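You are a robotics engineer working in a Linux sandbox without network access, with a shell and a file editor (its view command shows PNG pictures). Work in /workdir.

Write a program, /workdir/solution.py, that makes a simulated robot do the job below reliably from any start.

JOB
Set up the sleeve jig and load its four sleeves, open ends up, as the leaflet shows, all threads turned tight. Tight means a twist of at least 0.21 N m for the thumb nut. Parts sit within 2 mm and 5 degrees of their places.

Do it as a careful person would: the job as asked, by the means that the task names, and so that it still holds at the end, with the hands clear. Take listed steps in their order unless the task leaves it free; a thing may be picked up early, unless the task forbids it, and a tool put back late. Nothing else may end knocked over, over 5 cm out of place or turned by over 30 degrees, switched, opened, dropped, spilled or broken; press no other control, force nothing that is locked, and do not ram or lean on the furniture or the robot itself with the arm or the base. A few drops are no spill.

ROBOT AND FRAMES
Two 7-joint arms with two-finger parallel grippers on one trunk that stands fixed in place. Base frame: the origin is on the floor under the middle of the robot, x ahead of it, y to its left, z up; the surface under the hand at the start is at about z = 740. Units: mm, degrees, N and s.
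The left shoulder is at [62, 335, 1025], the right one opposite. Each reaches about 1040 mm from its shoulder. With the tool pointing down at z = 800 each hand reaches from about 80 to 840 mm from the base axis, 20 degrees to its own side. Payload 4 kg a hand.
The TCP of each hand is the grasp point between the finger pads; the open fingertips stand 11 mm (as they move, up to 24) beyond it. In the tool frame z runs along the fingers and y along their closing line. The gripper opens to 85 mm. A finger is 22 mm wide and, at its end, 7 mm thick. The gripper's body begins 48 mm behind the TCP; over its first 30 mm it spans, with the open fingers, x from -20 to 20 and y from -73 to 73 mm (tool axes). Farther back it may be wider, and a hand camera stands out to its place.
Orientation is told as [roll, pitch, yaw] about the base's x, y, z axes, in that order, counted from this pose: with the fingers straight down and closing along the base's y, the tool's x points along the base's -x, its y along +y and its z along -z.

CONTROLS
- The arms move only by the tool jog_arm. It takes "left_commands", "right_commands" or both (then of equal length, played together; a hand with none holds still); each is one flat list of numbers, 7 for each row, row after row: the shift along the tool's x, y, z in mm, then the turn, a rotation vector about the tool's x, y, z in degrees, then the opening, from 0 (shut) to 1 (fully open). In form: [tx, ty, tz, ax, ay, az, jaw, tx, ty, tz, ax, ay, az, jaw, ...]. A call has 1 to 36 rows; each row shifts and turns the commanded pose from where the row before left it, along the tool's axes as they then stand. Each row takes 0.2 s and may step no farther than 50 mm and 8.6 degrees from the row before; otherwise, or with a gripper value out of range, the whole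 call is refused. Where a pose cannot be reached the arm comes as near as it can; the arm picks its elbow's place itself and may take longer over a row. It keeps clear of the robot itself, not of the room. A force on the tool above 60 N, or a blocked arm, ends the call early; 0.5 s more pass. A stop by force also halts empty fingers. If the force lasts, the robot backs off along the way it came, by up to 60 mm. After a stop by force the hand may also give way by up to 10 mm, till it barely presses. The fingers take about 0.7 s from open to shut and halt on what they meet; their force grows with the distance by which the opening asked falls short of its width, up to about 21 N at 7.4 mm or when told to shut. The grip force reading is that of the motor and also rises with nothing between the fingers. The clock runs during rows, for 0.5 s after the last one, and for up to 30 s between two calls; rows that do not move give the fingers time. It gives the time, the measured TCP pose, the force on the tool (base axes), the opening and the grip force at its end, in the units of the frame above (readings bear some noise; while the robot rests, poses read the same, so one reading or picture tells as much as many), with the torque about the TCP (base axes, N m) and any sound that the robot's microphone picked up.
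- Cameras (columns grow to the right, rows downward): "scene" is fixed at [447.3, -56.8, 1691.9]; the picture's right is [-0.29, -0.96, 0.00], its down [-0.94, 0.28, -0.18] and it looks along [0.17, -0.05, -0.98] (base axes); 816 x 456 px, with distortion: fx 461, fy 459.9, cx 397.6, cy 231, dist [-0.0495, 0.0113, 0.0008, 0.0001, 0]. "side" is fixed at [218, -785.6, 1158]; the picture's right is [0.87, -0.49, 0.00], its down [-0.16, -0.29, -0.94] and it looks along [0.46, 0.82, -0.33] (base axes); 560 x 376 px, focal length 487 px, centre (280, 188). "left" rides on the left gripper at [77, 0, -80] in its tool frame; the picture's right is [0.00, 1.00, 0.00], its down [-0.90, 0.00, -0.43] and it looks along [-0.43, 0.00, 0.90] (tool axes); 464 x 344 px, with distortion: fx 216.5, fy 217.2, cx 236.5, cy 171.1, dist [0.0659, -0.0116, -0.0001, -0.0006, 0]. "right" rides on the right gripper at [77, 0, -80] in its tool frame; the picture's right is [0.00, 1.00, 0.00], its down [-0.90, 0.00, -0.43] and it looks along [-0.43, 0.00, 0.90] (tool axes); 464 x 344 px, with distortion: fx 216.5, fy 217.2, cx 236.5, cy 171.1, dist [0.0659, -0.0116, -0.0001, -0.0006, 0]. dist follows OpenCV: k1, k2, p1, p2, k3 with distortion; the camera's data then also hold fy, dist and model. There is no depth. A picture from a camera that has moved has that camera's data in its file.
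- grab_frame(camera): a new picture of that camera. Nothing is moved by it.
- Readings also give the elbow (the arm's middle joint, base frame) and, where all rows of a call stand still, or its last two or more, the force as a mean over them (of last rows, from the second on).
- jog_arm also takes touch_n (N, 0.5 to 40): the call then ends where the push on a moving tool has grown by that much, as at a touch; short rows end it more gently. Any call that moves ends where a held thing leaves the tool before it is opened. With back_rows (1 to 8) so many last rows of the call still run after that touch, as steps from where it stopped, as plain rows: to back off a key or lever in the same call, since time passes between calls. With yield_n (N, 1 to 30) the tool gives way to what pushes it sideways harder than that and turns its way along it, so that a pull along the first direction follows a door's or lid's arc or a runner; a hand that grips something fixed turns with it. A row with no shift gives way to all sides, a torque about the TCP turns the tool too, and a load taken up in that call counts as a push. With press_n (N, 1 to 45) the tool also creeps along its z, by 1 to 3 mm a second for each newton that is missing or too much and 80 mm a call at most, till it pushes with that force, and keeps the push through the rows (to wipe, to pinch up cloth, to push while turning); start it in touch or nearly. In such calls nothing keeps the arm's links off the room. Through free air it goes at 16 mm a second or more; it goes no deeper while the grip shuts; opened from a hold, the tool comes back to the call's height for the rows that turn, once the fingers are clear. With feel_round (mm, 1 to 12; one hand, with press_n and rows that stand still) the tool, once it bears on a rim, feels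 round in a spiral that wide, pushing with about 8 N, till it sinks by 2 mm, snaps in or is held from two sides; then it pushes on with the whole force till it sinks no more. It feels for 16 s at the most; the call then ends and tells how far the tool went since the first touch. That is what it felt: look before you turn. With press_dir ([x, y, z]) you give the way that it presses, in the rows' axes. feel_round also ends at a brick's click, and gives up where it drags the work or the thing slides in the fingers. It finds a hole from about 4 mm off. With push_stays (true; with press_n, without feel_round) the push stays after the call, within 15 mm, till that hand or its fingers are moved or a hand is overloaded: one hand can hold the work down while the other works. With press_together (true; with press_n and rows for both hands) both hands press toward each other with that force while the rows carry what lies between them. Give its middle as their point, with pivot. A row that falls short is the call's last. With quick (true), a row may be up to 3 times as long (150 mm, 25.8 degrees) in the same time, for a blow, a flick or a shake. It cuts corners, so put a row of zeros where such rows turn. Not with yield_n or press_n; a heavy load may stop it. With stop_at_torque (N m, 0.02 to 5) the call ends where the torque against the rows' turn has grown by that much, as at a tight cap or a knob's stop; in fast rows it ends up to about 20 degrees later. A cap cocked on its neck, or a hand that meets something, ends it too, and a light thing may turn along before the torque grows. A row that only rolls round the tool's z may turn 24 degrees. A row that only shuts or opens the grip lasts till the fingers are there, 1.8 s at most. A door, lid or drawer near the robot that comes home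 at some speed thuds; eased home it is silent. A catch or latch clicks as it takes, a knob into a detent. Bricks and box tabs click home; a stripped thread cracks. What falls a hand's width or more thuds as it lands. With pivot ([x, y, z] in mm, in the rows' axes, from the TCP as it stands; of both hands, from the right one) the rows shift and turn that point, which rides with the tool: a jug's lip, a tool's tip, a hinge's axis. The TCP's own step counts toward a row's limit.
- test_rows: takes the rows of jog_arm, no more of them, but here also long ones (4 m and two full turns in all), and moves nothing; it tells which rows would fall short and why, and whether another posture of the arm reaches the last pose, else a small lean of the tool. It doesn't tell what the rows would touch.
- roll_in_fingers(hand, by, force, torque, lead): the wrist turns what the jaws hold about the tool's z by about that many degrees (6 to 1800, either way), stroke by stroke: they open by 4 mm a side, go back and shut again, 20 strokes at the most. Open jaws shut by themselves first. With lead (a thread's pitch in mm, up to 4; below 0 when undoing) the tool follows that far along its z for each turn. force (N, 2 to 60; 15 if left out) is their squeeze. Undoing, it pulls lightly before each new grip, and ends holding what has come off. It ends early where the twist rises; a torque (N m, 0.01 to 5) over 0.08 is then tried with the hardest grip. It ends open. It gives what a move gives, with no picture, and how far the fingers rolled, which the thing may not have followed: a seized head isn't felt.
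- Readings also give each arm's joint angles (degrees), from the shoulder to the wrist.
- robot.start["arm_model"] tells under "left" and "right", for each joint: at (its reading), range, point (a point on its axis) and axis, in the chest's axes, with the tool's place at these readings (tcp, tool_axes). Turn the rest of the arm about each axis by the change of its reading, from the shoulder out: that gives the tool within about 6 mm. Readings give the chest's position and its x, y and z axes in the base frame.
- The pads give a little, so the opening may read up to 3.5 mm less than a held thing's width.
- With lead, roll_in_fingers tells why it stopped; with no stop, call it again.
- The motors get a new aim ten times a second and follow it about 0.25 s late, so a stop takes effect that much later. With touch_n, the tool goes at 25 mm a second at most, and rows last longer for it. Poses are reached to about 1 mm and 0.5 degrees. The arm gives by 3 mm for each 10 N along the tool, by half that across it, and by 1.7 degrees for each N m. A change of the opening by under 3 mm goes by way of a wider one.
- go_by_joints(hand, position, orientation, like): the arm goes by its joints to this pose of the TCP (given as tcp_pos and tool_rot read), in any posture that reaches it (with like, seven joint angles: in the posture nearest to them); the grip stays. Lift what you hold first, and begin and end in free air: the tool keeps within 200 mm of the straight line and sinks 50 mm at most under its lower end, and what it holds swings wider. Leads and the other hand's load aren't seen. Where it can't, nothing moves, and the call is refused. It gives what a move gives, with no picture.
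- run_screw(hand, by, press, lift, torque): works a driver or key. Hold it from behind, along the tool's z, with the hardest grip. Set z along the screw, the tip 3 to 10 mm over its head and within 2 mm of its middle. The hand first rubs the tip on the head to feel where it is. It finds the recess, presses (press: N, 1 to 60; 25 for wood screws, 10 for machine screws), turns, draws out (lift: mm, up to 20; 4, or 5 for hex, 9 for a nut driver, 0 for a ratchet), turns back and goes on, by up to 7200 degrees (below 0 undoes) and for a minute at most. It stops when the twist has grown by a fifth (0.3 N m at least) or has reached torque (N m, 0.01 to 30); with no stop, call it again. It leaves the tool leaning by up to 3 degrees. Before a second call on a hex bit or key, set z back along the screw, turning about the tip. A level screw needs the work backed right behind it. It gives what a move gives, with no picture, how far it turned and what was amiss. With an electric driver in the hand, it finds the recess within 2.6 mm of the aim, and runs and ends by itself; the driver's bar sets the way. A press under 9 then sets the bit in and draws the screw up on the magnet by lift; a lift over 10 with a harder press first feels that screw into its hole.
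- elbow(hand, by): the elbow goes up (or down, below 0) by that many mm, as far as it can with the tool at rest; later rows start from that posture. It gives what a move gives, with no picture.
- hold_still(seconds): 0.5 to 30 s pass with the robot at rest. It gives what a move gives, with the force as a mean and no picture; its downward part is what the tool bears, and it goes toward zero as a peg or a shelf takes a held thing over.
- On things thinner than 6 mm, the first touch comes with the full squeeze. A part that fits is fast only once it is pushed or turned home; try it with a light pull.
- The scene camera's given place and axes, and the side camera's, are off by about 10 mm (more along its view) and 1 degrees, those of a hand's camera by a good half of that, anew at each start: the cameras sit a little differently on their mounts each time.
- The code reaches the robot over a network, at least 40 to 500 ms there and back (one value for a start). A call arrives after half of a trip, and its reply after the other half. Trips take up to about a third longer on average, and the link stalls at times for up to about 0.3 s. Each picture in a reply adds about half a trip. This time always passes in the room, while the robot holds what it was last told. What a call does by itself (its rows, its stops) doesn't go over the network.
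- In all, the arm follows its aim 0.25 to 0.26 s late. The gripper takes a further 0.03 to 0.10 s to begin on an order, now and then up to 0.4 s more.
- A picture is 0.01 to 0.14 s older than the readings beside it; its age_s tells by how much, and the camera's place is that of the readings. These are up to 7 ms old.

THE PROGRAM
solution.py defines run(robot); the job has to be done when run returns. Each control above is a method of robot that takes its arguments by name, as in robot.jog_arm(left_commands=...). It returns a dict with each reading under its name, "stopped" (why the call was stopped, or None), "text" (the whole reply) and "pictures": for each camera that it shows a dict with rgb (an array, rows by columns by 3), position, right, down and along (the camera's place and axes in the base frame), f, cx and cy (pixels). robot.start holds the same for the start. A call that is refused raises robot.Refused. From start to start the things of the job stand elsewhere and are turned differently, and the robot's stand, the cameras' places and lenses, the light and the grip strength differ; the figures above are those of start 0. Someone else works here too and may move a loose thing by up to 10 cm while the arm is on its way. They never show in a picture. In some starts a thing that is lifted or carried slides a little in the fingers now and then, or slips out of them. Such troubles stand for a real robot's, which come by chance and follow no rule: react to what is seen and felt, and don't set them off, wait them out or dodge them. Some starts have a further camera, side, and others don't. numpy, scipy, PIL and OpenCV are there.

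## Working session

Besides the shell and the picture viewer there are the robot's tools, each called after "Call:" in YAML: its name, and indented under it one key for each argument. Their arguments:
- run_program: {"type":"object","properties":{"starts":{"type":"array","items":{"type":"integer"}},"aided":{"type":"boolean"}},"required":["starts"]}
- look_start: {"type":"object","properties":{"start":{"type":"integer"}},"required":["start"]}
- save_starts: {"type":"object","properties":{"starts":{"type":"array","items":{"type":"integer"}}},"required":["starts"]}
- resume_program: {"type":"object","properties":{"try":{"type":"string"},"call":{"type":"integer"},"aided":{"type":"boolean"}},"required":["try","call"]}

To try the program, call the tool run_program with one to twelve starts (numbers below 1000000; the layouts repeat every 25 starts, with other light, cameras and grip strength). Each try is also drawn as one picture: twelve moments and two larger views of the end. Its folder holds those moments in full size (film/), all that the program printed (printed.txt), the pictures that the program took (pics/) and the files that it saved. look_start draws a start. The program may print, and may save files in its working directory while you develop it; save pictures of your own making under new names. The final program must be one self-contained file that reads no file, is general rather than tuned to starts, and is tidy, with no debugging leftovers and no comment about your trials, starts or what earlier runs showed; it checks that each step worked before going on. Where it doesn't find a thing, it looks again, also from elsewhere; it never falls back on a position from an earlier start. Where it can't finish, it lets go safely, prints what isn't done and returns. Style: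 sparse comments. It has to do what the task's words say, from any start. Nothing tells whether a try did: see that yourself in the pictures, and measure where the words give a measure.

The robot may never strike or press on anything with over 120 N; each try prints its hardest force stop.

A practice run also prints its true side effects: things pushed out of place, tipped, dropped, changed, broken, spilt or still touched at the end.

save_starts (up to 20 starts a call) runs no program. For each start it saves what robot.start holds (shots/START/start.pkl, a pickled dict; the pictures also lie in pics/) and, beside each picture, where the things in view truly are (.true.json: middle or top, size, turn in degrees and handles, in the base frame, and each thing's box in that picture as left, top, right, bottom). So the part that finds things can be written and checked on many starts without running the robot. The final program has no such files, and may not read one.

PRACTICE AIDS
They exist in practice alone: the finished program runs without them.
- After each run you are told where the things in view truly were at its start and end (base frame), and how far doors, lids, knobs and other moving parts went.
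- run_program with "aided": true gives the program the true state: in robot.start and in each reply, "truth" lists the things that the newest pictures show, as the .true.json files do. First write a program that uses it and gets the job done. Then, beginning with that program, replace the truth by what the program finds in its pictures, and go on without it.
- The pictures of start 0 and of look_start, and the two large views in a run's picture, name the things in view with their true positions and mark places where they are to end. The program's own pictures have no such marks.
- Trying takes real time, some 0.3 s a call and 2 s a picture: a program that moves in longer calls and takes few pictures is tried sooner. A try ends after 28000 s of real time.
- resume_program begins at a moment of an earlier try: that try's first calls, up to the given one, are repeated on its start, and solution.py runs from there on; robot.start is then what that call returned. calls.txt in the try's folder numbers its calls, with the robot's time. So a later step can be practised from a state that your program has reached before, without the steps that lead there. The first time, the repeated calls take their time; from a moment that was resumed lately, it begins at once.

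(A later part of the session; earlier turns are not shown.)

Call:
run_program:
  starts: [2113,2114,2115,2116,2117,2118,2119,2120,2121,2122,2123,2124]
  aided: true

```text
start 2113: the program ran to its end; ended at 729 s after 267 calls; force stops 0; side effects: none; picture: runs/026_start2113/film.png
truly, at the start (base frame, mm): blue nest middle [686.0, -191.0, 753.0], turned 12.0 degrees; aluminium sleeve middle [593.0, -465.0, 778.0], turned 90.0 degrees; red nest middle [694.0, -22.0, 753.0], turned 166.0 degrees; copper sleeve middle [593.0, -425.0, 778.0], turned 90.0 degrees; blue nest middle [540.0, -5.0, 753.0], turned -97.0 degrees; aluminium sleeve middle [637.0, -425.0, 778.0], turned 90.0 degrees; red nest middle [577.0, 61.0, 753.0], turned -55.0 degrees; copper sleeve middle [637.0, -465.0, 778.0], turned 90.0 degrees; guide bridge middle [740.0, -220.0, 759.0], turned -90.0 degrees; thumb nut middle [718.0, 81.0, 748.0], turned 87.0 degrees; thumb nut middle [441.0, -90.0, 748.0], turned -127.0 degrees
truly, at the end (base frame, mm): blue nest middle [605.0, -250.0, 786.0], turned 12.0 degrees; aluminium sleeve middle [605.0, -250.0, 813.0], turned 120.0 degrees; red nest middle [605.0, -294.0, 786.0], turned 107.0 degrees; copper sleeve middle [605.0, -190.0, 813.0], turned 120.0 degrees; blue nest middle [605.0, -146.0, 786.0], turned -113.0 degrees; aluminium sleeve middle [605.0, -146.0, 813.0], turned 120.0 degrees; red nest middle [605.0, -190.0, 786.0], turned -70.0 degrees; copper sleeve middle [606.0, -294.0, 813.0], turned 105.0 degrees; guide bridge middle [606.0, -219.0, 814.0], turned -90.0 degrees; thumb nut middle [605.0, -92.0, 827.0], turned 34.0 degrees; thumb nut middle [605.0, -348.0, 827.0], turned 100.0 degrees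; gripper body middle [598.0, -615.0, 769.0], turned -90.0 degrees
The jig is set up and loaded.
real time 907 cpu 26

start 2114: the program ran to its end; ended at 729 s after 258 calls; force stops 0; side effects: none; picture: runs/026_start2114/film.png
truly, at the start (base frame, mm): blue nest middle [480.0, 13.0, 753.0], turned 104.0 degrees; aluminium sleeve middle [643.0, -265.0, 778.0], turned 90.0 degrees; red nest middle [547.0, 125.0, 753.0], turned 80.0 degrees; copper sleeve middle [643.0, -225.0, 778.0], turned 90.0 degrees; blue nest middle [759.0, 193.0, 753.0], turned 118.0 degrees; aluminium sleeve middle [687.0, -225.0, 778.0], turned 90.0 degrees; red nest middle [732.0, 313.0, 753.0], turned -52.0 degrees; copper sleeve middle [687.0, -265.0, 778.0], turned 90.0 degrees; guide bridge middle [773.0, 0.0, 759.0], turned -93.0 degrees; thumb nut middle [643.0, 282.0, 748.0], turned 84.0 degrees; thumb nut middle [701.0, 201.0, 748.0], turned 21.0 degrees; gripper body middle [648.0, -415.0, 769.0], turned -90.0 degrees
truly, at the end (base frame, mm): blue nest middle [655.0, -50.0, 786.0], turned 74.0 degrees; aluminium sleeve middle [655.0, -49.0, 813.0], turned 105.0 degrees; red nest middle [655.0, -94.0, 786.0], turned -177.0 degrees; copper sleeve middle [655.0, 10.0, 813.0], turned -165.0 degrees; blue nest middle [655.0, 54.0, 786.0], turned 103.0 degrees; aluminium sleeve middle [655.0, 54.0, 813.0], turned 15.0 degrees; red nest middle [655.0, 10.0, 786.0], turned -82.0 degrees; guide bridge middle [654.0, -20.0, 814.0], turned -90.0 degrees; thumb nut middle [655.0, 108.0, 827.0], turned -21.0 degrees; thumb nut middle [655.0, -148.0, 827.0], turned -167.0 degrees; centring bush middle [595.0, -560.0, 749.0], turned 90.0 degrees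; gripper body middle [648.0, -415.0, 769.0], turned -90.0 degrees; gripper body middle [648.0, -495.0, 769.0], turned -90.0 degrees; centring bush middle [650.0, -560.0, 749.0], turned 90.0 degrees
The jig is set up and loaded.
real time 887 cpu 27

start 2115: the program ran to its end; ended at 802 s after 267 calls; force stops 0; side effects: none; picture: runs/026_start2115/film.png
truly, at the start (base frame, mm): blue nest middle [514.0, -119.0, 753.0], turned -69.0 degrees; aluminium sleeve middle [593.0, -315.0, 778.0], turned 90.0 degrees; red nest middle [706.0, 122.0, 753.0], turned -51.0 degrees; copper sleeve middle [593.0, -275.0, 778.0], turned 90.0 degrees; blue nest middle [685.0, -128.0, 753.0], turned -122.0 degrees; aluminium sleeve middle [637.0, -275.0, 778.0], turned 90.0 degrees; red nest middle [465.0, 107.0, 753.0], turned 79.0 degrees; copper sleeve middle [637.0, -315.0, 778.0], turned 90.0 degrees; guide bridge middle [739.0, -53.0, 759.0], turned -90.0 degrees; thumb nut middle [468.0, -6.0, 748.0], turned 127.0 degrees; thumb nut middle [659.0, 128.0, 748.0], turned -91.0 degrees; gripper body middle [598.0, -465.0, 769.0], turned -90.0 degrees; leaflet middle [916.0, -86.0, 873.0], turned -90.0 degrees
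truly, at the end (base frame, mm): blue nest middle [605.0, 5.0, 786.0], turned -69.0 degrees; aluminium sleeve middle [605.0, -100.0, 813.0], turned 105.0 degrees; red nest middle [605.0, -144.0, 786.0], turned -66.0 degrees; copper sleeve middle [605.0, -39.0, 813.0], turned 105.0 degrees; blue nest middle [605.0, -100.0, 786.0], turned -122.0 degrees; aluminium sleeve middle [605.0, 5.0, 813.0], turned 120.0 degrees; red nest middle [605.0, -39.0, 786.0], turned 51.0 degrees; copper sleeve middle [605.0, -144.0, 813.0], turned 105.0 degrees; guide bridge middle [605.0, -70.0, 814.0], turned -90.0 degrees; thumb nut middle [605.0, -198.0, 827.0], turned -106.0 degrees; thumb nut middle [605.0, 58.0, 827.0], turned -142.0 degrees; gripper body middle [598.0, -465.0, 769.0], turned -90.0 degrees; centring bush middle [545.0, -610.0, 749.0], turned 90.0 degrees; gripper body middle [598.0, -545.0, 769.0], turned -90.0 degrees; centring bush middle [600.0, -610.0, 749.0], turned 90.0 degrees
thumb nut 128 mm right of the middle: the thumb nut is not as it was seen
The jig is set up and loaded.
real time 955 cpu 27

start 2116: the program ran to its end; ended at 996 s after 347 calls; force stops 0; side effects: none; picture: runs/026_start2116/film.png
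truly, at the start (base frame, mm): blue nest middle [741.0, 143.0, 753.0], turned 116.0 degrees; aluminium sleeve middle [643.0, -315.0, 778.0], turned 90.0 degrees; red nest middle [559.0, -52.0, 753.0], turned 93.0 degrees; copper sleeve middle [643.0, -275.0, 778.0], turned 90.0 degrees; blue nest middle [664.0, 168.0, 753.0], turned 129.0 degrees; aluminium sleeve middle [687.0, -275.0, 778.0], turned 90.0 degrees; red nest middle [482.0, 61.0, 753.0], turned -105.0 degrees; copper sleeve middle [687.0, -315.0, 778.0], turned 90.0 degrees; guide bridge middle [797.0, -69.0, 759.0], turned -83.0 degrees; thumb nut middle [468.0, 128.0, 748.0], turned -65.0 degrees; thumb nut middle [499.0, -29.0, 748.0], turned 101.0 degrees
truly, at the end (base frame, mm): blue nest middle [655.0, -100.0, 786.0], turned -168.0 degrees; aluminium sleeve middle [655.0, -100.0, 813.0], turned 105.0 degrees; red nest middle [655.0, -40.0, 786.0], turned 107.0 degrees; copper sleeve middle [655.0, -40.0, 813.0], turned 105.0 degrees; blue nest middle [655.0, 4.0, 786.0], turned 114.0 degrees; aluminium sleeve middle [655.0, 4.0, 813.0], turned 120.0 degrees; red nest middle [655.0, -144.0, 786.0], turned -89.0 degrees; copper sleeve middle [656.0, -144.0, 813.0], turned 105.0 degrees; guide bridge middle [656.0, -70.0, 814.0], turned 90.0 degrees; thumb nut middle [655.0, 58.0, 827.0], turned -115.0 degrees; thumb nut middle [655.0, -198.0, 827.0], turned -54.0 degrees; centring bush middle [595.0, -610.0, 749.0], turned 90.0 degrees; gripper body middle [648.0, -465.0, 769.0], turned -90.0 degrees; gripper body middle [648.0, -545.0, 769.0], turned -90.0 degrees; centring bush middle [650.0, -610.0, 749.0], turned 90.0 degrees
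red nest 30 mm left of the middle: the red nest slipped out of the fingers
red nest 30 mm left of the middle: the red nest is not seated
red nest 74 mm right of the middle: the left hand was stopped: out of reach
the left hand was stopped: out of reach
red nest 74 mm right of the middle: the left hand was stopped: out of reach
the left hand was stopped: out of reach
red nest 74 mm right of the middle: the red nest slipped out of the fingers
guide bridge: the guide bridge slipped out of the fingers
guide bridge: the guide bridge is not seated
The jig is set up and loaded.
real time 1139 cpu 50

start 2117: the program ran to its end; ended at 869 s after 322 calls; force stops 0; side effects: none; picture: runs/026_start2117/film.png
truly, at the start (base frame, mm): blue nest middle [534.0, 20.0, 753.0], turned -23.0 degrees; aluminium sleeve middle [593.0, -415.0, 778.0], turned 90.0 degrees; red nest middle [490.0, -29.0, 753.0], turned 17.0 degrees; copper sleeve middle [593.0, -375.0, 778.0], turned 90.0 degrees; blue nest middle [473.0, 92.0, 753.0], turned 92.0 degrees; aluminium sleeve middle [637.0, -375.0, 778.0], turned 90.0 degrees; red nest middle [675.0, 51.0, 753.0], turned 125.0 degrees; copper sleeve middle [637.0, -415.0, 778.0], turned 90.0 degrees; guide bridge middle [770.0, -155.0, 759.0], turned -91.0 degrees; thumb nut middle [693.0, 115.0, 748.0], turned 159.0 degrees; thumb nut middle [459.0, -138.0, 748.0], turned 23.0 degrees
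truly, at the end (base frame, mm): blue nest middle [605.0, -200.0, 786.0], turned -53.0 degrees; aluminium sleeve middle [605.0, -200.0, 813.0], turned 120.0 degrees; red nest middle [605.0, -244.0, 786.0], turned -15.0 degrees; copper sleeve middle [605.0, -139.0, 813.0], turned 120.0 degrees; blue nest middle [605.0, -96.0, 786.0], turned 64.0 degrees; aluminium sleeve middle [605.0, -96.0, 813.0], turned 120.0 degrees; red nest middle [605.0, -139.0, 786.0], turned 70.0 degrees; copper sleeve middle [606.0, -243.0, 813.0], turned 105.0 degrees; guide bridge middle [606.0, -169.0, 814.0], turned -90.0 degrees; thumb nut middle [605.0, -42.0, 827.0], turned 122.0 degrees; thumb nut middle [605.0, -298.0, 827.0], turned -111.0 degrees; gripper body middle [598.0, -565.0, 769.0], turned -90.0 degrees; gripper body middle [598.0, -645.0, 769.0], turned -90.0 degrees; centring bush middle [545.0, -710.0, 749.0], turned 90.0 degrees
blue nest 74 mm left of the middle: the blue nest is not as it was seen
red nest 30 mm left of the middle: the red nest slipped out of the fingers
thumb nut 128 mm left of the middle: the thumb nut slipped out of the fingers
The jig is set up and loaded.
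real time 977 cpu 28

start 2118: the program ran to its end; ended at 857 s after 313 calls; force stops 0; side effects: none; picture: runs/026_start2118/film.png
truly, at the start (base frame, mm): blue nest middle [474.0, -176.0, 753.0], turned -22.0 degrees; aluminium sleeve middle [593.0, -415.0, 778.0], turned 90.0 degrees; red nest middle [716.0, 124.0, 753.0], turned 113.0 degrees; copper sleeve middle [593.0, -375.0, 778.0], turned 90.0 degrees; blue nest middle [680.0, 233.0, 753.0], turned -107.0 degrees; aluminium sleeve middle [637.0, -375.0, 778.0], turned 90.0 degrees; red nest middle [884.0, 5.0, 753.0], turned -178.0 degrees; copper sleeve middle [637.0, -415.0, 778.0], turned 90.0 degrees; guide bridge middle [697.0, -155.0, 752.0], turned -90.0 degrees; thumb nut middle [402.0, 35.0, 748.0], turned -115.0 degrees; thumb nut middle [499.0, 116.0, 748.0], turned -58.0 degrees
truly, at the end (base frame, mm): blue nest middle [605.0, -199.0, 786.0], turned -23.0 degrees; aluminium sleeve middle [605.0, -199.0, 813.0], turned 120.0 degrees; red nest middle [605.0, -140.0, 786.0], turned 80.0 degrees; copper sleeve middle [604.0, -139.0, 813.0], turned 120.0 degrees; blue nest middle [605.0, -96.0, 786.0], turned -138.0 degrees; aluminium sleeve middle [605.0, -96.0, 813.0], turned 120.0 degrees; red nest middle [605.0, -244.0, 786.0], turned 92.0 degrees; copper sleeve middle [606.0, -244.0, 813.0], turned 105.0 degrees; guide bridge middle [605.0, -169.0, 814.0], turned -90.0 degrees; thumb nut middle [605.0, -298.0, 827.0], turned 37.0 degrees; thumb nut middle [605.0, -42.0, 827.0], turned 178.0 degrees; gripper body middle [598.0, -565.0, 769.0], turned -90.0 degrees; gripper body middle [598.0, -645.0, 769.0], turned -90.0 degrees; centring bush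 middle [545.0, -710.0, 749.0], turned 90.0 degrees
guide bridge: the guide bridge slipped out of the fingers
thumb nut 128 mm right of the middle: the thumb nut is not as it was seen
The jig is set up and loaded.
real time 977 cpu 36

start 2119: the program ran to its end; ended at 813 s after 273 calls; force stops 0; side effects: none; picture: runs/026_start2119/film.png
truly, at the start (base frame, mm): blue nest middle [630.0, 37.0, 753.0], turned 146.0 degrees; aluminium sleeve middle [643.0, -415.0, 778.0], turned 90.0 degrees; red nest middle [706.0, 31.0, 753.0], turned -167.0 degrees; copper sleeve middle [643.0, -375.0, 778.0], turned 90.0 degrees; blue nest middle [546.0, -92.0, 753.0], turned 56.0 degrees; aluminium sleeve middle [687.0, -375.0, 778.0], turned 90.0 degrees; red nest middle [725.0, -175.0, 753.0], turned -112.0 degrees; copper sleeve middle [687.0, -415.0, 778.0], turned 90.0 degrees; guide bridge middle [776.0, -187.0, 759.0], turned -90.0 degrees; thumb nut middle [783.0, 36.0, 748.0], turned 167.0 degrees; thumb nut middle [752.0, 100.0, 748.0], turned 1.0 degrees; gripper body middle [648.0, -565.0, 769.0], turned -90.0 degrees
truly, at the end (base frame, mm): blue nest middle [655.0, -96.0, 786.0], turned 131.0 degrees; aluminium sleeve middle [655.0, -200.0, 813.0], turned 105.0 degrees; red nest middle [655.0, -139.0, 786.0], turned 163.0 degrees; copper sleeve middle [655.0, -139.0, 813.0], turned 105.0 degrees; blue nest middle [655.0, -200.0, 786.0], turned 40.0 degrees; aluminium sleeve middle [655.0, -96.0, 813.0], turned 119.0 degrees; red nest middle [655.0, -244.0, 786.0], turned -112.0 degrees; copper sleeve middle [655.0, -244.0, 813.0], turned 105.0 degrees; guide bridge middle [655.0, -170.0, 814.0], turned -90.0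 degrees; thumb nut middle [655.0, -298.0, 827.0], turned 117.0 degrees; thumb nut middle [655.0, -42.0, 827.0], turned 179.0 degrees; gripper body middle [648.0, -565.0, 769.0], turned -90.0 degrees
thumb nut 128 mm left of the middle: the fingers missed the thumb nut
The jig is set up and loaded.
real time 982 cpu 31

start 2120: the program ran to its end; ended at 740 s after 264 calls; force stops 0; side effects: none; picture: runs/026_start2120/film.png
truly, at the start (base frame, mm): blue nest middle [718.0, 144.0, 753.0], turned -33.0 degrees; aluminium sleeve middle [593.0, -415.0, 778.0], turned 90.0 degrees; red nest middle [476.0, -23.0, 753.0], turned 143.0 degrees; copper sleeve middle [593.0, -375.0, 778.0], turned 90.0 degrees; blue nest middle [484.0, 64.0, 753.0], turned -22.0 degrees; aluminium sleeve middle [637.0, -375.0, 778.0], turned 90.0 degrees; red nest middle [453.0, -89.0, 753.0], turned -125.0 degrees; copper sleeve middle [637.0, -415.0, 778.0], turned 90.0 degrees; guide bridge middle [761.0, -185.0, 759.0], turned -89.0 degrees; thumb nut middle [500.0, -140.0, 748.0], turned 80.0 degrees; thumb nut middle [662.0, 149.0, 748.0], turned 145.0 degrees
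truly, at the end (base frame, mm): blue nest middle [605.0, -96.0, 786.0], turned -45.0 degrees; aluminium sleeve middle [605.0, -199.0, 813.0], turned 120.0 degrees; red nest middle [605.0, -140.0, 786.0], turned -157.0 degrees; copper sleeve middle [605.0, -140.0, 813.0], turned 120.0 degrees; blue nest middle [605.0, -200.0, 786.0], turned -53.0 degrees; aluminium sleeve middle [606.0, -96.0, 813.0], turned 119.0 degrees; red nest middle [605.0, -244.0, 786.0], turned -154.0 degrees; copper sleeve middle [605.0, -245.0, 813.0], turned 105.0 degrees; guide bridge middle [606.0, -170.0, 814.0], turned -90.0 degrees; thumb nut middle [605.0, -298.0, 827.0], turned -59.0 degrees; thumb nut middle [605.0, -42.0, 827.0], turned 43.0 degrees; gripper body middle [598.0, -565.0, 769.0], turned -90.0 degrees; gripper body middle [598.0, -645.0, 769.0], turned -90.0 degrees; centring bush middle [545.0, -710.0, 749.0], turned 90.0 degrees
thumb nut 128 mm left of the middle: the fingers missed the thumb nut
The jig is set up and loaded.
real time 883 cpu 25

start 2121: the program ran to its end; ended at 676 s after 221 calls; force stops 0; side effects: none; picture: runs/026_start2121/film.png
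truly, at the start (base frame, mm): blue nest middle [438.0, 188.0, 753.0], turned 68.0 degrees; aluminium sleeve middle [543.0, -415.0, 778.0], turned 90.0 degrees; red nest middle [433.0, -211.0, 753.0], turned -172.0 degrees; copper sleeve middle [543.0, -375.0, 778.0], turned 90.0 degrees; blue nest middle [743.0, -138.0, 753.0], turned 131.0 degrees; aluminium sleeve middle [587.0, -375.0, 778.0], turned 90.0 degrees; red nest middle [589.0, 92.0, 753.0], turned -143.0 degrees; copper sleeve middle [587.0, -415.0, 778.0], turned 90.0 degrees; guide bridge middle [690.0, -170.0, 759.0], turned -90.0 degrees; thumb nut middle [638.0, -122.0, 748.0], turned 152.0 degrees; thumb nut middle [745.0, -222.0, 748.0], turned 65.0 degrees; gripper body middle [548.0, -565.0, 769.0], turned -90.0 degrees
truly, at the end (base frame, mm): blue nest middle [555.0, -96.0, 786.0], turned 39.0 degrees; aluminium sleeve middle [555.0, -200.0, 813.0], turned 120.0 degrees; red nest middle [555.0, -244.0, 786.0], turned 174.0 degrees; copper sleeve middle [556.0, -140.0, 813.0], turned 120.0 degrees; blue nest middle [555.0, -200.0, 786.0], turned 131.0 degrees; aluminium sleeve middle [555.0, -96.0, 813.0], turned 120.0 degrees; red nest middle [555.0, -140.0, 786.0], turned -159.0 degrees; copper sleeve middle [555.0, -244.0, 813.0], turned 105.0 degrees; guide bridge middle [555.0, -169.0, 814.0], turned -90.0 degrees; thumb nut middle [555.0, -42.0, 827.0], turned -31.0 degrees; thumb nut middle [555.0, -298.0, 827.0], turned -104.0 degrees; gripper body middle [548.0, -565.0, 769.0], turned -90.0 degrees; gripper body middle [548.0, -645.0, 769.0], turned -90.0 degrees; centring bush middle [495.0, -710.0, 749.0], turned 90.0 degrees; centring bush middle [550.0, -710.0, 749.0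], turned 90.0 degrees
The jig is set up and loaded.
real time 787 cpu 25

start 2122: the program ran to its end; ended at 819 s after 296 calls; force stops 0; side effects: none; picture: runs/026_start2122/film.png
truly, at the start (base frame, mm): blue nest middle [430.0, -64.0, 753.0], turned 165.0 degrees; aluminium sleeve middle [593.0, -315.0, 778.0], turned 90.0 degrees; red nest middle [499.0, -118.0, 753.0], turned -129.0 degrees; copper sleeve middle [593.0, -275.0, 778.0], turned 90.0 degrees; blue nest middle [687.0, 157.0, 753.0], turned 139.0 degrees; aluminium sleeve middle [637.0, -275.0, 778.0], turned 90.0 degrees; red nest middle [695.0, -54.0, 753.0], turned 57.0 degrees; copper sleeve middle [637.0, -315.0, 778.0], turned 90.0 degrees; guide bridge middle [740.0, -70.0, 759.0], turned -90.0 degrees; thumb nut middle [465.0, 16.0, 748.0], turned -118.0 degrees; thumb nut middle [669.0, 207.0, 748.0], turned -70.0 degrees; gripper body middle [598.0, -465.0, 769.0], turned -90.0 degrees; gripper body middle [598.0, -545.0, 769.0], turned -90.0 degrees
truly, at the end (base frame, mm): blue nest middle [605.0, -100.0, 786.0], turned -178.0 degrees; aluminium sleeve middle [604.0, -100.0, 813.0], turned 105.0 degrees; red nest middle [605.0, -144.0, 786.0], turned -157.0 degrees; copper sleeve middle [605.0, -39.0, 813.0], turned 105.0 degrees; blue nest middle [605.0, 4.0, 786.0], turned 125.0 degrees; aluminium sleeve middle [605.0, 4.0, 813.0], turned 120.0 degrees; red nest middle [605.0, -39.0, 786.0], turned 57.0 degrees; copper sleeve middle [605.0, -143.0, 813.0], turned 105.0 degrees; guide bridge middle [606.0, -70.0, 814.0], turned -90.0 degrees; thumb nut middle [605.0, -198.0, 827.0], turned 132.0 degrees; thumb nut middle [605.0, 58.0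, 827.0], turned -134.0 degrees; gripper body middle [598.0, -465.0, 769.0], turned -90.0 degrees; centring bush middle [545.0, -610.0, 749.0], turned 90.0 degrees; gripper body middle [598.0, -545.0, 769.0], turned -90.0 degrees; centring bush middle [600.0, -610.0, 749.0], turned 90.0 degrees
red nest 30 mm left of the middle: the fingers met something beside the red nest
thumb nut 128 mm right of the middle: the thumb nut slipped out of the fingers
The jig is set up and loaded.
real time 940 cpu 40

start 2123: the program ran to its end; ended at 837 s after 279 calls; force stops 0; side effects: none; picture: runs/026_start2123/film.png
truly, at the start (base frame, mm): blue nest middle [739.0, -127.0, 753.0], turned 148.0 degrees; aluminium sleeve middle [543.0, -315.0, 778.0], turned 90.0 degrees; red nest middle [332.0, 133.0, 753.0], turned 3.0 degrees; copper sleeve middle [543.0, -275.0, 778.0], turned 90.0 degrees; blue nest middle [484.0, 288.0, 753.0], turned -146.0 degrees; aluminium sleeve middle [587.0, -275.0, 778.0], turned 90.0 degrees; red nest middle [736.0, 135.0, 753.0], turned -33.0 degrees; copper sleeve middle [587.0, -315.0, 778.0], turned 90.0 degrees; guide bridge middle [690.0, -70.0, 759.0], turned -90.0 degrees; thumb nut middle [622.0, 126.0, 748.0], turned 70.0 degrees; thumb nut middle [388.0, -37.0, 748.0], turned 151.0 degrees; gripper body middle [548.0, -465.0, 769.0], turned -90.0 degrees; gripper body middle [548.0, -545.0, 769.0], turned -90.0 degrees; leaflet middle [874.0, -70.0, 873.0], turned -90.0 degrees
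truly, at the end (base frame, mm): blue nest middle [555.0, -99.0, 786.0], turned 164.0 degrees; aluminium sleeve middle [555.0, -99.0, 813.0], turned 143.0 degrees; red nest middle [555.0, -144.0, 786.0], turned -56.0 degrees; copper sleeve middle [555.0, -39.0, 813.0], turned 142.0 degrees; blue nest middle [555.0, 4.0, 786.0], turned -176.0 degrees; aluminium sleeve middle [555.0, 5.0, 813.0], turned 120.0 degrees; red nest middle [555.0, -39.0, 786.0], turned -71.0 degrees; copper sleeve middle [556.0, -144.0, 813.0], turned 105.0 degrees; guide bridge middle [556.0, -70.0, 814.0], turned -90.0 degrees; thumb nut middle [555.0, 58.0, 827.0], turned 7.0 degrees; thumb nut middle [555.0, -198.0, 827.0], turned 3.0 degrees; gripper body middle [548.0, -465.0, 769.0], turned -90.0 degrees; centring bush middle [495.0, -610.0, 749.0], turned 90.0 degrees; gripper body middle [548.0, -545.0, 769.0], turned -90.0 degrees; centring bush middle [550.0, -610.0, 749.0], turned 90.0 degrees
red nest 30 mm left of the middle: the fingers missed the red nest
The jig is set up and loaded.
real time 920 cpu 26

start 2124: the program ran to its end; ended at 1115 s after 278 calls; force stops 0; side effects: none; picture: runs/026_start2124/film.png
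truly, at the start (base frame, mm): blue nest middle [708.0, 212.0, 753.0], turned -14.0 degrees; aluminium sleeve middle [543.0, -365.0, 778.0], turned 90.0 degrees; red nest middle [619.0, 56.0, 753.0], turned -2.0 degrees; copper sleeve middle [543.0, -325.0, 778.0], turned 90.0 degrees; blue nest middle [546.0, 250.0, 753.0], turned -80.0 degrees; aluminium sleeve middle [587.0, -325.0, 778.0], turned 90.0 degrees; red nest middle [407.0, 57.0, 753.0], turned 16.0 degrees; copper sleeve middle [587.0, -365.0, 778.0], turned 90.0 degrees; guide bridge middle [671.0, -200.0, 758.0], turned -88.0 degrees; thumb nut middle [702.0, 47.0, 748.0], turned -88.0 degrees; thumb nut middle [516.0, 135.0, 748.0], turned -39.0 degrees
truly, at the end (base frame, mm): blue nest middle [555.0, -150.0, 786.0], turned -44.0 degrees; aluminium sleeve middle [555.0, -150.0, 813.0], turned 119.0 degrees; red nest middle [555.0, -90.0, 786.0], turned -2.0 degrees; copper sleeve middle [554.0, -90.0, 813.0], turned 120.0 degrees; blue nest middle [555.0, -46.0, 786.0], turned -110.0 degrees; aluminium sleeve middle [555.0, -46.0, 813.0], turned 120.0 degrees; red nest middle [555.0, -194.0, 786.0], turned -29.0 degrees; copper sleeve middle [555.0, -193.0, 813.0], turned 105.0 degrees; guide bridge middle [556.0, -120.0, 814.0], turned -90.0 degrees; thumb nut middle [555.0, -248.0, 827.0], turned 100.0 degrees; thumb nut middle [555.0, 8.0, 827.0], turned -147.0 degrees; gripper body middle [548.0, -515.0, 769.0], turned -90.0 degrees; gripper body middle [548.0, -595.0, 769.0], turned -90.0 degrees; centring bush middle [495.0, -660.0, 749.0], turned 90.0 degrees; centring bush middle [550.0, -660.0, 749.0], turned 90.0 degrees
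thumb nut 128 mm right of the middle: the thumb nut has left its stud
The jig is set up and loaded.
real time 1320 cpu 29
```

```bash
cd /workdir; tail -22 runs/026_start2114/dbg.txt | cut -c1-200; echo; grep -n -B14 -A28 "left its stud" runs/026_start2124/dbg.txt | cut -c1-200
```

```text
[209 654] held copper sleeve [-0.5  0.1 -0.3] [ 0.  -0.2  0. ] truth-est [0.4 0.5 0.3] tilt 0 yaw -165.0 jig [ 0.  -0.2  0. ] 0.02 0.94
[213 661] gap 0.95 [-0.7  0.   1. ]
[216 664] seated? copper sleeve 30 mm left of the middle [-0.2 -0.2 -0.3] 0.71 0.92 open 1.43 truth-est [0.7 0.  0.9] tilt 0 yaw -165.0
[216 664] ----- aluminium sleeve 30 mm right of the middle
[216 664] cost 76.63
[216 664] grip plan right [ 642.9 -265.   817.2] 150.0 [-0. -0.  0.] (7.4, 25) slant 0.0
[218 668] examined aluminium sleeve [ 642.8 -265.1  778.1] [-0. -0.  1.] 0.62 1.0 truth-est [ 0.2  0.1 -0.1] tilt 0 yaw 90.0
[229 683] kept 0.49 slid 0.49 [-0.4  0.1 -0.2] [0. 0. 0.] 0.0
[229 683] held aluminium sleeve [-0.4  0.1 -0.2] [-0.1 -0.  -0. ] truth-est [ 0.1  0.3 -0.2] tilt 0 yaw 105.0 jig [-0.1  0.1  0. ] -0.02 0.94
[232 690] gap 1.03 [-0.1 -0.5  1.2]
[235 693] seated? aluminium sleeve 30 mm right of the middle [0.1 0.5 2.9] 0.68 0.92 open 2.01 truth-est [ 0.4  0.3 -2.3] tilt 0 yaw 105.0
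[235 693] ----- copper sleeve 74 mm right of the middle
[235 693] cost 76.12
[235 693] grip plan right [ 686.9 -265.1  817.2] 150.0 [-0. -0.  0.] (7.4, 25) slant 0.0
[237 696] examined copper sleeve [ 686.9 -265.   778.1] [0. 0. 1.] 0.73 0.74 truth-est [ 0.1  0.  -0.1] tilt 0 yaw 90.0
[247 710] kept 0.41 slid 0.48 [ 7.4  0.1 -0.9] [ 0.2 16.7 -0. ] 20.05
[247 710] held copper sleeve [-0.6 -0.  -0.4] [-0.1  0.  -0. ] truth-est [0.1 0.2 0. ] tilt 0 yaw 105.0 jig [-0.1  0.1  0. ] -0.02 0.94
[253 717] gap 36.89 [ 0.6 -0.7  0.3]
[254 721] gap 0.89 [-0.7 -0.9  1.8]
[257 724] seated? copper sleeve 74 mm right of the middle [0.1 0.3 1.9] 0.66 0.85 open 2.05 truth-est [-0.6 -0.5 -1.3] tilt 0 yaw 105.0
The jig is set up and loaded.
real time 887 cpu 27

66-[142 471] seated? thumb nut 128 mm left of the middle [-0.1  0.1  0.6] 0.88 0.65 open 1.0 truth-est [ 0.  -0.5 -0.1] tilt 0 yaw -147.0
67-[142 471] ----- thumb nut 128 mm right of the middle
68-[142 471] cost 132.7
69-[142 471] grip plan right [700.2  48.  766.4] 165.0 [-2.6 -9.7  0. ] (28.0, 46) slant 10.0
70-[144 476] examined thumb nut [702.2  47.  747.4] [-0.  0.  1.] 0.75 1.0 truth-est [-0.2  0.   0.6] tilt 0 yaw -88.0
71-[152 486] kept 0.6 slid 0.58 [-0.1 -0.1 -0.2] [0.  1.8 0. ] 0.94
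72-[152 486] set aside 0 [391.1  -7.7 739.5] 180.0 [ 0.  -9.8  0. ]
73-[156 500] ----- thumb nut 128 mm right of the middle
74-[156 500] cost -14.64
75-[156 500] grip plan right [391.1  -7.7 764.8] -180.0 [ 0.  0. -0.] (28.0, 46) slant 0.0
76-[158 502] examined thumb nut [391.1  -8.1 747.5] [0. 0. 1.] 0.76 1.0 truth-est [0.9 0.1 0.5] tilt 0 yaw -74.0
77-[166 516] kept 0.68 slid 0.68 [ 0.  -0.1 -0. ] [ 0.   0.7 -0. ] 0.32
78-[166 516] held thumb nut [-0.  -0.1 -0. ] [0.  0.5 0. ] truth-est [ 0.4 -0.4  0.9] tilt 1 yaw -164.0 jig [0.1 0.3 0. ] 0.03 0.77
79-[168 520] gap 6.81 [0.1 0.  1.2]
80:thumb nut 128 mm right of the middle: the thumb nut has left its stud
81-[181 726] ----- thumb nut 128 mm right of the middle
82-[189 744] inspected thumb nut [ 555.  -246.6  834.2] [ 554.9 -247.7  826.6] [-0. -0.  1.] 0.69 truth-est [ 0.1 -0.3  0.4] tilt 0 yaw 123.0
83-[189 744] rests [ 554.9 -247.7  826.6] [-0. -0.  1.] truth-est [ 0.1 -0.3  0.4] tilt 0 yaw 123.0
84-[207 990] tight [ 555.3 -248.9  852.5] [-3. -9.  3.]
85-[210 993] seated? thumb nut 128 mm right of the middle [-0.1  0.1  0.6] 0.76 1.0 open 1.0 truth-est [-0.2 -0.6 -0.1] tilt 0 yaw 100.0
86-[210 993] ----- aluminium sleeve 74 mm left of the middle
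87-[210 993] cost 62.81
88-[210 993] grip plan right [ 587.4 -324.5  817. ] 75.0 [-0. -0.  0.] (7.4, 25) slant 0.0
89-[212 996] examined aluminium sleeve [ 587.2 -324.7  777.9] [ 0. -0.  1.] 0.55 0.98 truth-est [-0.2 -0.3  0.1] tilt 0 yaw 90.0
90-[220 1011] kept 0.63 slid 0.65 [-0.5 -0.   0.1] [-0.  -0.3  0. ] 0.39
91-[220 1011] held aluminium sleeve [-0.2 -0.  -0.1] [ 0.1  0.  -0. ] truth-est [-0.   0.2  0.3] tilt 0 yaw 120.0 jig [-0.2  0.1  0. ] 0.01 0.98
92-[226 1021] gap 0.75 [ 0.3 -0.5  0.5]
93-[229 1025] seated? aluminium sleeve 74 mm left of the middle [ 0.  -0.  -0.6] 0.56 0.96 open 1.85 truth-est [-0.2 -0.4  1.4] tilt 0 yaw 120.0
94-[229 1025] ----- copper sleeve 30 mm left of the middle
95-[229 1025] cost 64.45
96-[229 1025] grip plan right [ 543.4 -324.5  817. ] 75.0 [-0. -0.  0.] (7.4, 25) slant 0.0
97-[231 1028] examined copper sleeve [ 543.3 -324.   778. ] [0. 0. 1.] 0.81 0.84 truth-est [-0.3 -1.   0. ] tilt 0 yaw 90.0
98-[240 1044] kept 0.46 slid 0.55 [-0.4 -0.1  1.1] [-0.  -1.2 -0. ] 2.57
99-[240 1044] held copper sleeve [-0.3 -0.  -0.2] [0.1 0.2 0. ] truth-est [ 0.3 -1.4  0.4] tilt 1 yaw 120.0 jig [-0.4  0.1 -0. ] 0.0 0.98
100-[242 1049] gap 0.77 [0.  1.3 0.6]
101-[245 1053] seated? copper sleeve 30 mm left of the middle [-0.5 -0.2  0.3] 0.56 1.0 open 1.89 truth-est [-0.7 -0.2  0.4] tilt 0 yaw 120.0
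102-[245 1053] ----- aluminium sleeve 30 mm right of the middle
103-[245 1053] cost 76.38
104-[245 1053] grip plan right [ 543.4 -364.5  817. ] 75.0 [-0. -0.  0.] (7.4, 25) slant 0.0
105-[247 1056] examined aluminium sleeve [ 543.3 -364.7  777.9] [-0. -0.  1.] 0.73 0.88 truth-est [-0.3 -0.3  0.1] tilt 0 yaw 90.0
106-[256 1071] kept 0.59 slid 0.63 [-0.6 -0.   0.1] [-0.  -0.2 -0. ] 0.28
107-[256 1071] held aluminium sleeve [-0.3 -0.  -0.2] [-0.  -0.2 -0. ] truth-est [ 0.6 -0.6  0.1] tilt 0 yaw 120.0 jig [-0.3  0.2  0. ] 0.01 1.0
108-[258 1077] gap 0.72 [-0.3 -0.4  0.9]
```

View /workdir/runs/026_start2114/film.png

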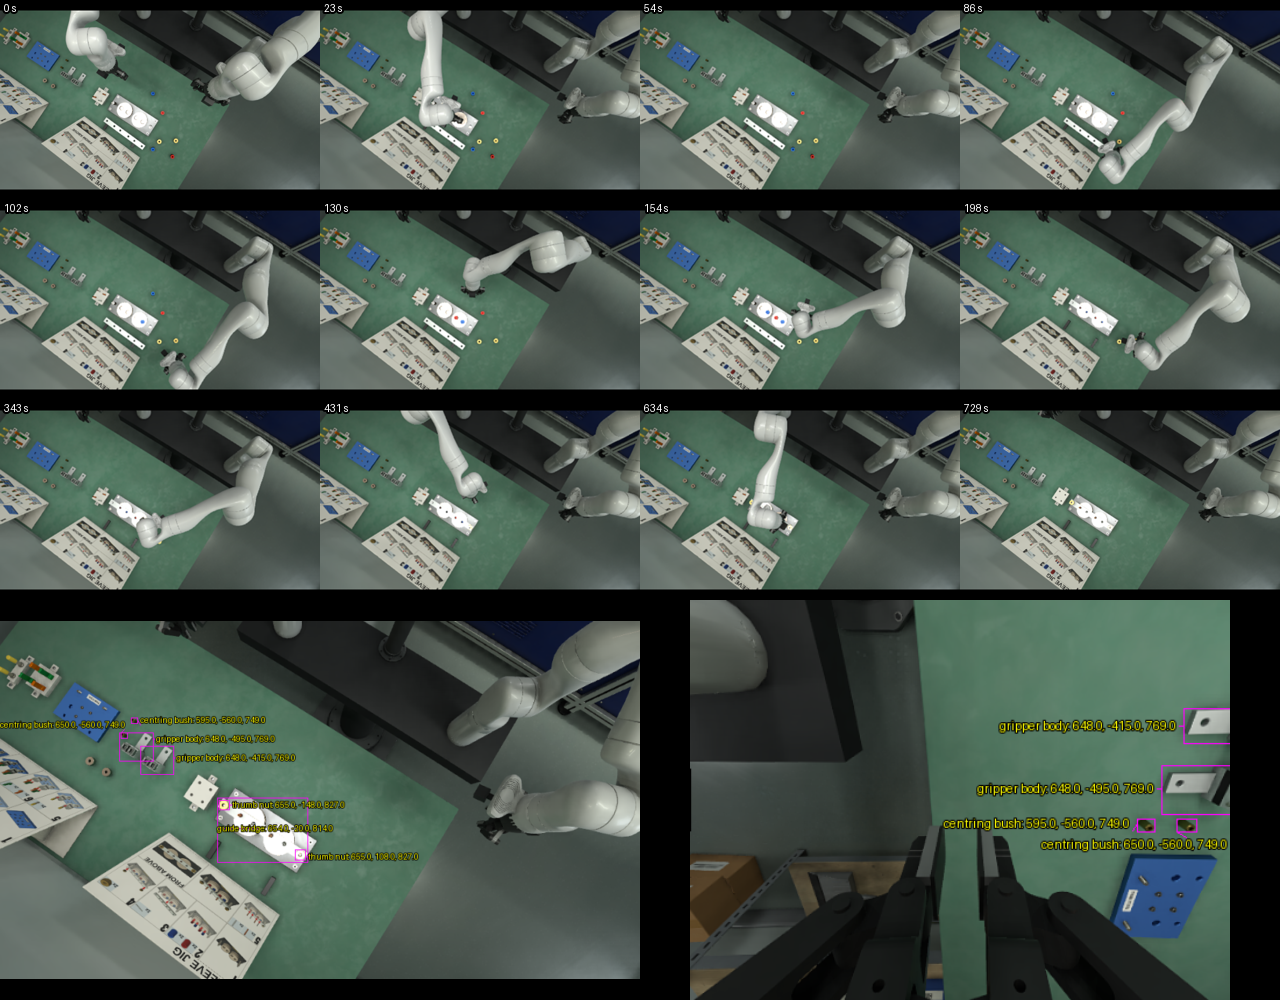

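```bash
cd /workdir; sed -n '168,208p' runs/026_start2124/calls.log | cut -c1-330 | grep -v " grab"
```

```text
168 519.5 r jog_ {'touch_n': 5} [555.1 -247.0 849.8] [-0.1 -0.1 90.4] F [0.1 0.0 1.2] Tz 0.02 o 26.8 j7 -82.2 {'stopped': 'stopped in row 5 (right hand): the force on the tool changed by as much as was asked; the commanded pose now l'}
169 580.1 r roll {'by': 1800, 'lead': 1.25, 'torque': 0.32} [555.6 -247.7 847.9] [-0.1 -0.5 -9.9] F [0.3 -0.8 -0.6] Tz 0.01 o 41.1 j7 -166.9 {'fingers rolled': 820.0, 'strokes': 6}
170 584.2 r jog_  [555.5 -247.2 848.2] [0.1 -0.4 86.9] F [0.0 0.6 0.5] Tz -0.05 o 41.1 j7 -85.5 
171 585.5 r jog_  [555.3 -247.2 848.2] [0.2 -0.4 86.8] F [-0.9 -0.4 0.0] Tz -0.01 o 27.6 j7 -85.6 
172 590.0 r jog_ {'stop_at_torque': 0.26} [555.6 -247.3 847.8] [0.3 -0.6 49.2] F [-1.8 2.7 0.4] Tz 0.0 o 27.0 j7 -116.5 
173 649.3 r roll {'by': 1800, 'lead': 1.25, 'torque': 0.32} [555.0 -247.7 845.0] [-0.1 -0.1 -11.5] F [0.4 -1.2 0.0] Tz 0.0 o 41.2 j7 -168.2 {'fingers rolled': 780.0, 'strokes': 5}
174 653.4 r jog_  [554.7 -248.2 844.7] [0.0 -0.1 86.9] F [0.1 -0.6 0.8] Tz 0.0 o 41.2 j7 -85.6 
175 654.6 r jog_  [555.1 -248.2 844.7] [-0.1 -0.1 86.9] F [1.2 0.0 0.1] Tz 0.01 o 27.3 j7 -85.6 
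176 659.1 r jog_ {'stop_at_torque': 0.26} [555.0 -247.9 844.6] [-0.2 -0.2 49.0] F [3.0 -2.0 0.9] Tz 0.02 o 27.3 j7 -117.0 
177 719.6 r roll {'by': 1800, 'lead': 1.25, 'torque': 0.32} [550.0 -222.6 843.2] [-0.6 0.9 -102.0] F [0.2 -0.1 0.0] Tz -0.01 o 0.2 j7 90.9 {'stopped': 'the grip shut on nothing', 'fingers rolled': 300.0, 'strokes': 5}
178 721.7 r jog_  [549.8 -221.9 843.2] [-0.7 0.9 -122.8] F [-0.1 0.3 0.5] Tz 0.04 o 0.2 j7 73.1 
179 722.6 r jog_  [549.8 -221.9 843.2] [-0.7 1.0 -122.8] F [-0.3 1.5 -0.1] Tz 0.0 o 0.2 j7 73.2 
180 723.8 r jog_  [548.9 -220.0 843.5] [-0.8 1.0 -122.7] F [0.2 2.0 0.9] Tz 0.01 o 7.0 j7 73.1 
181 725.9 r jog_  [549.6 -222.8 893.9] [-0.7 1.0 -122.8] F [0.1 0.4 0.1] Tz -0.01 o 8.0 j7 70.8 
182 728.4 r jog_  [555.4 -247.9 973.0] [-0.1 -0.1 -90.1] F [0.5 -0.2 -0.4] Tz -0.01 o 85.0 j7 97.3 
184 733.4 r jog_  [556.2 -246.5 879.1] [0.1 -22.6 -0.2] F [0.1 -0.9 0.2] Tz 0.01 o 85.0 j7 160.9 
186 738.5 r jog_  [554.9 -248.4 879.4] [-0.2 -22.7 -89.7] F [-0.1 0.0 -0.6] Tz -0.01 o 85.0 j7 77.1 
188 743.6 r jog_  [554.1 -247.8 879.6] [0.3 -22.5 180.0] F [0.5 -0.6 -0.1] Tz 0.01 o 85.0 j7 13.6 
190 747.0 r jog_  [555.5 -247.3 880.8] [0.1 0.0 180.0] F [-0.1 -0.7 -0.5] Tz 0.01 o 44.5 j7 19.8 
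191 749.7 r jog_ {'touch_n': 5} [556.1 -248.2 849.5] [0.2 0.0 180.0] F [-0.1 -0.3 -0.1] Tz 0.0 o 44.5 j7 21.3 
192 751.0 r jog_  [554.7 -247.3 849.9] [-0.4 -0.1 180.0] F [-0.2 0.0 -0.4] Tz -0.03 o 44.5 j7 21.6 
193 752.1 r jog_  [554.7 -247.3 849.9] [0.2 0.0 179.9] F [-0.4 -0.1 -0.1] Tz 0.0 o 44.5 j7 21.2 
194 753.2 r jog_  [555.8 -248.3 849.8] [0.1 0.0 179.9] F [-1.1 -0.2 -0.5] Tz 0.02 o 44.5 j7 21.2 
195 754.4 r jog_  [555.6 -246.9 849.6] [0.1 0.0 180.0] F [0.7 1.5 0.5] Tz -0.02 o 44.5 j7 21.1 
196 826.5 r roll {'by': 1800, 'lead': 1.25, 'torque': 0.32} [555.7 -247.8 851.0] [-0.4 -0.7 -19.5] F [-0.3 -0.3 -0.1] Tz -0.03 o 42.1 j7 -174.0 {'fingers rolled': 740.0, 'strokes': 7}
197 830.8 r jog_  [556.6 -247.5 851.0] [-0.1 -0.7 84.3] F [-0.4 0.1 -0.2] Tz 0.02 o 42.1 j7 -84.1 
198 832.1 r jog_  [555.3 -247.3 850.9] [0.1 -0.7 84.3] F [-2.6 0.4 0.4] Tz 0.05 o 27.4 j7 -84.1 
199 837.9 r jog_ {'stop_at_torque': 0.26} [555.3 -247.8 850.8] [0.1 -0.8 46.6] F [0.0 0.8 -0.1] Tz 0.14 o 28.0 j7 -115.7 
200 909.3 r roll {'by': 1800, 'lead': 1.25, 'torque': 0.32} [554.9 -248.1 850.4] [0.8 -0.4 -13.1] F [1.3 -0.3 0.7] Tz 0.01 o 41.9 j7 -169.5 {'fingers rolled': 780.0, 'strokes': 6}
201 913.4 r jog_  [555.3 -248.7 850.9] [0.6 -0.3 86.0] F [0.6 0.0 -0.8] Tz 0.0 o 41.9 j7 -86.8 
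202 915.2 r jog_  [555.3 -248.7 850.9] [0.6 -0.3 85.9] F [0.5 -0.2 1.8] Tz -0.02 o 27.0 j7 -86.8 
203 921.3 r jog_ {'stop_at_torque': 0.26} [555.5 -247.9 850.6] [0.9 0.1 48.5] F [1.3 0.2 -0.1] Tz 0.2 o 27.7 j7 -118.1 
204 983.1 r roll {'by': 1800, 'lead': 1.25, 'torque': 0.32} [554.3 -248.5 852.8] [1.3 0.2 11.3] F [-0.2 0.0 0.2] Tz 0.0 o 42.2 j7 -148.9 {'stopped': 'the twist at the wrist rose to the torque asked for', 'fingers rolled': 560.0, 'strokes': 5}
205 986.9 r jog_  [554.0 -248.3 852.1] [1.3 0.1 89.9] F [0.1 -0.8 -0.2] Tz 0.0 o 42.2 j7 -84.3 
206 988.0 r jog_  [555.6 -248.3 852.4] [1.1 0.1 89.8] F [3.1 -0.5 1.1] Tz -0.09 o 27.6 j7 -84.3 
207 990.0 r jog_ {'stop_at_torque': 0.26} [555.3 -248.9 852.5] [1.1 0.3 81.9] F [1.5 -0.4 0.6] Tz 0.03 o 27.3 j7 -90.9 {'stopped': 'stopped in row 5 (right hand): the torque grew by the amount asked; the commanded pose is now the measured one'}
208 991.1 r jog_  [555.3 -248.8 852.5] [1.1 0.3 81.4] F [-0.3 0.7 0.2] Tz 0.0 o 36.5 j7 -91.3 
```

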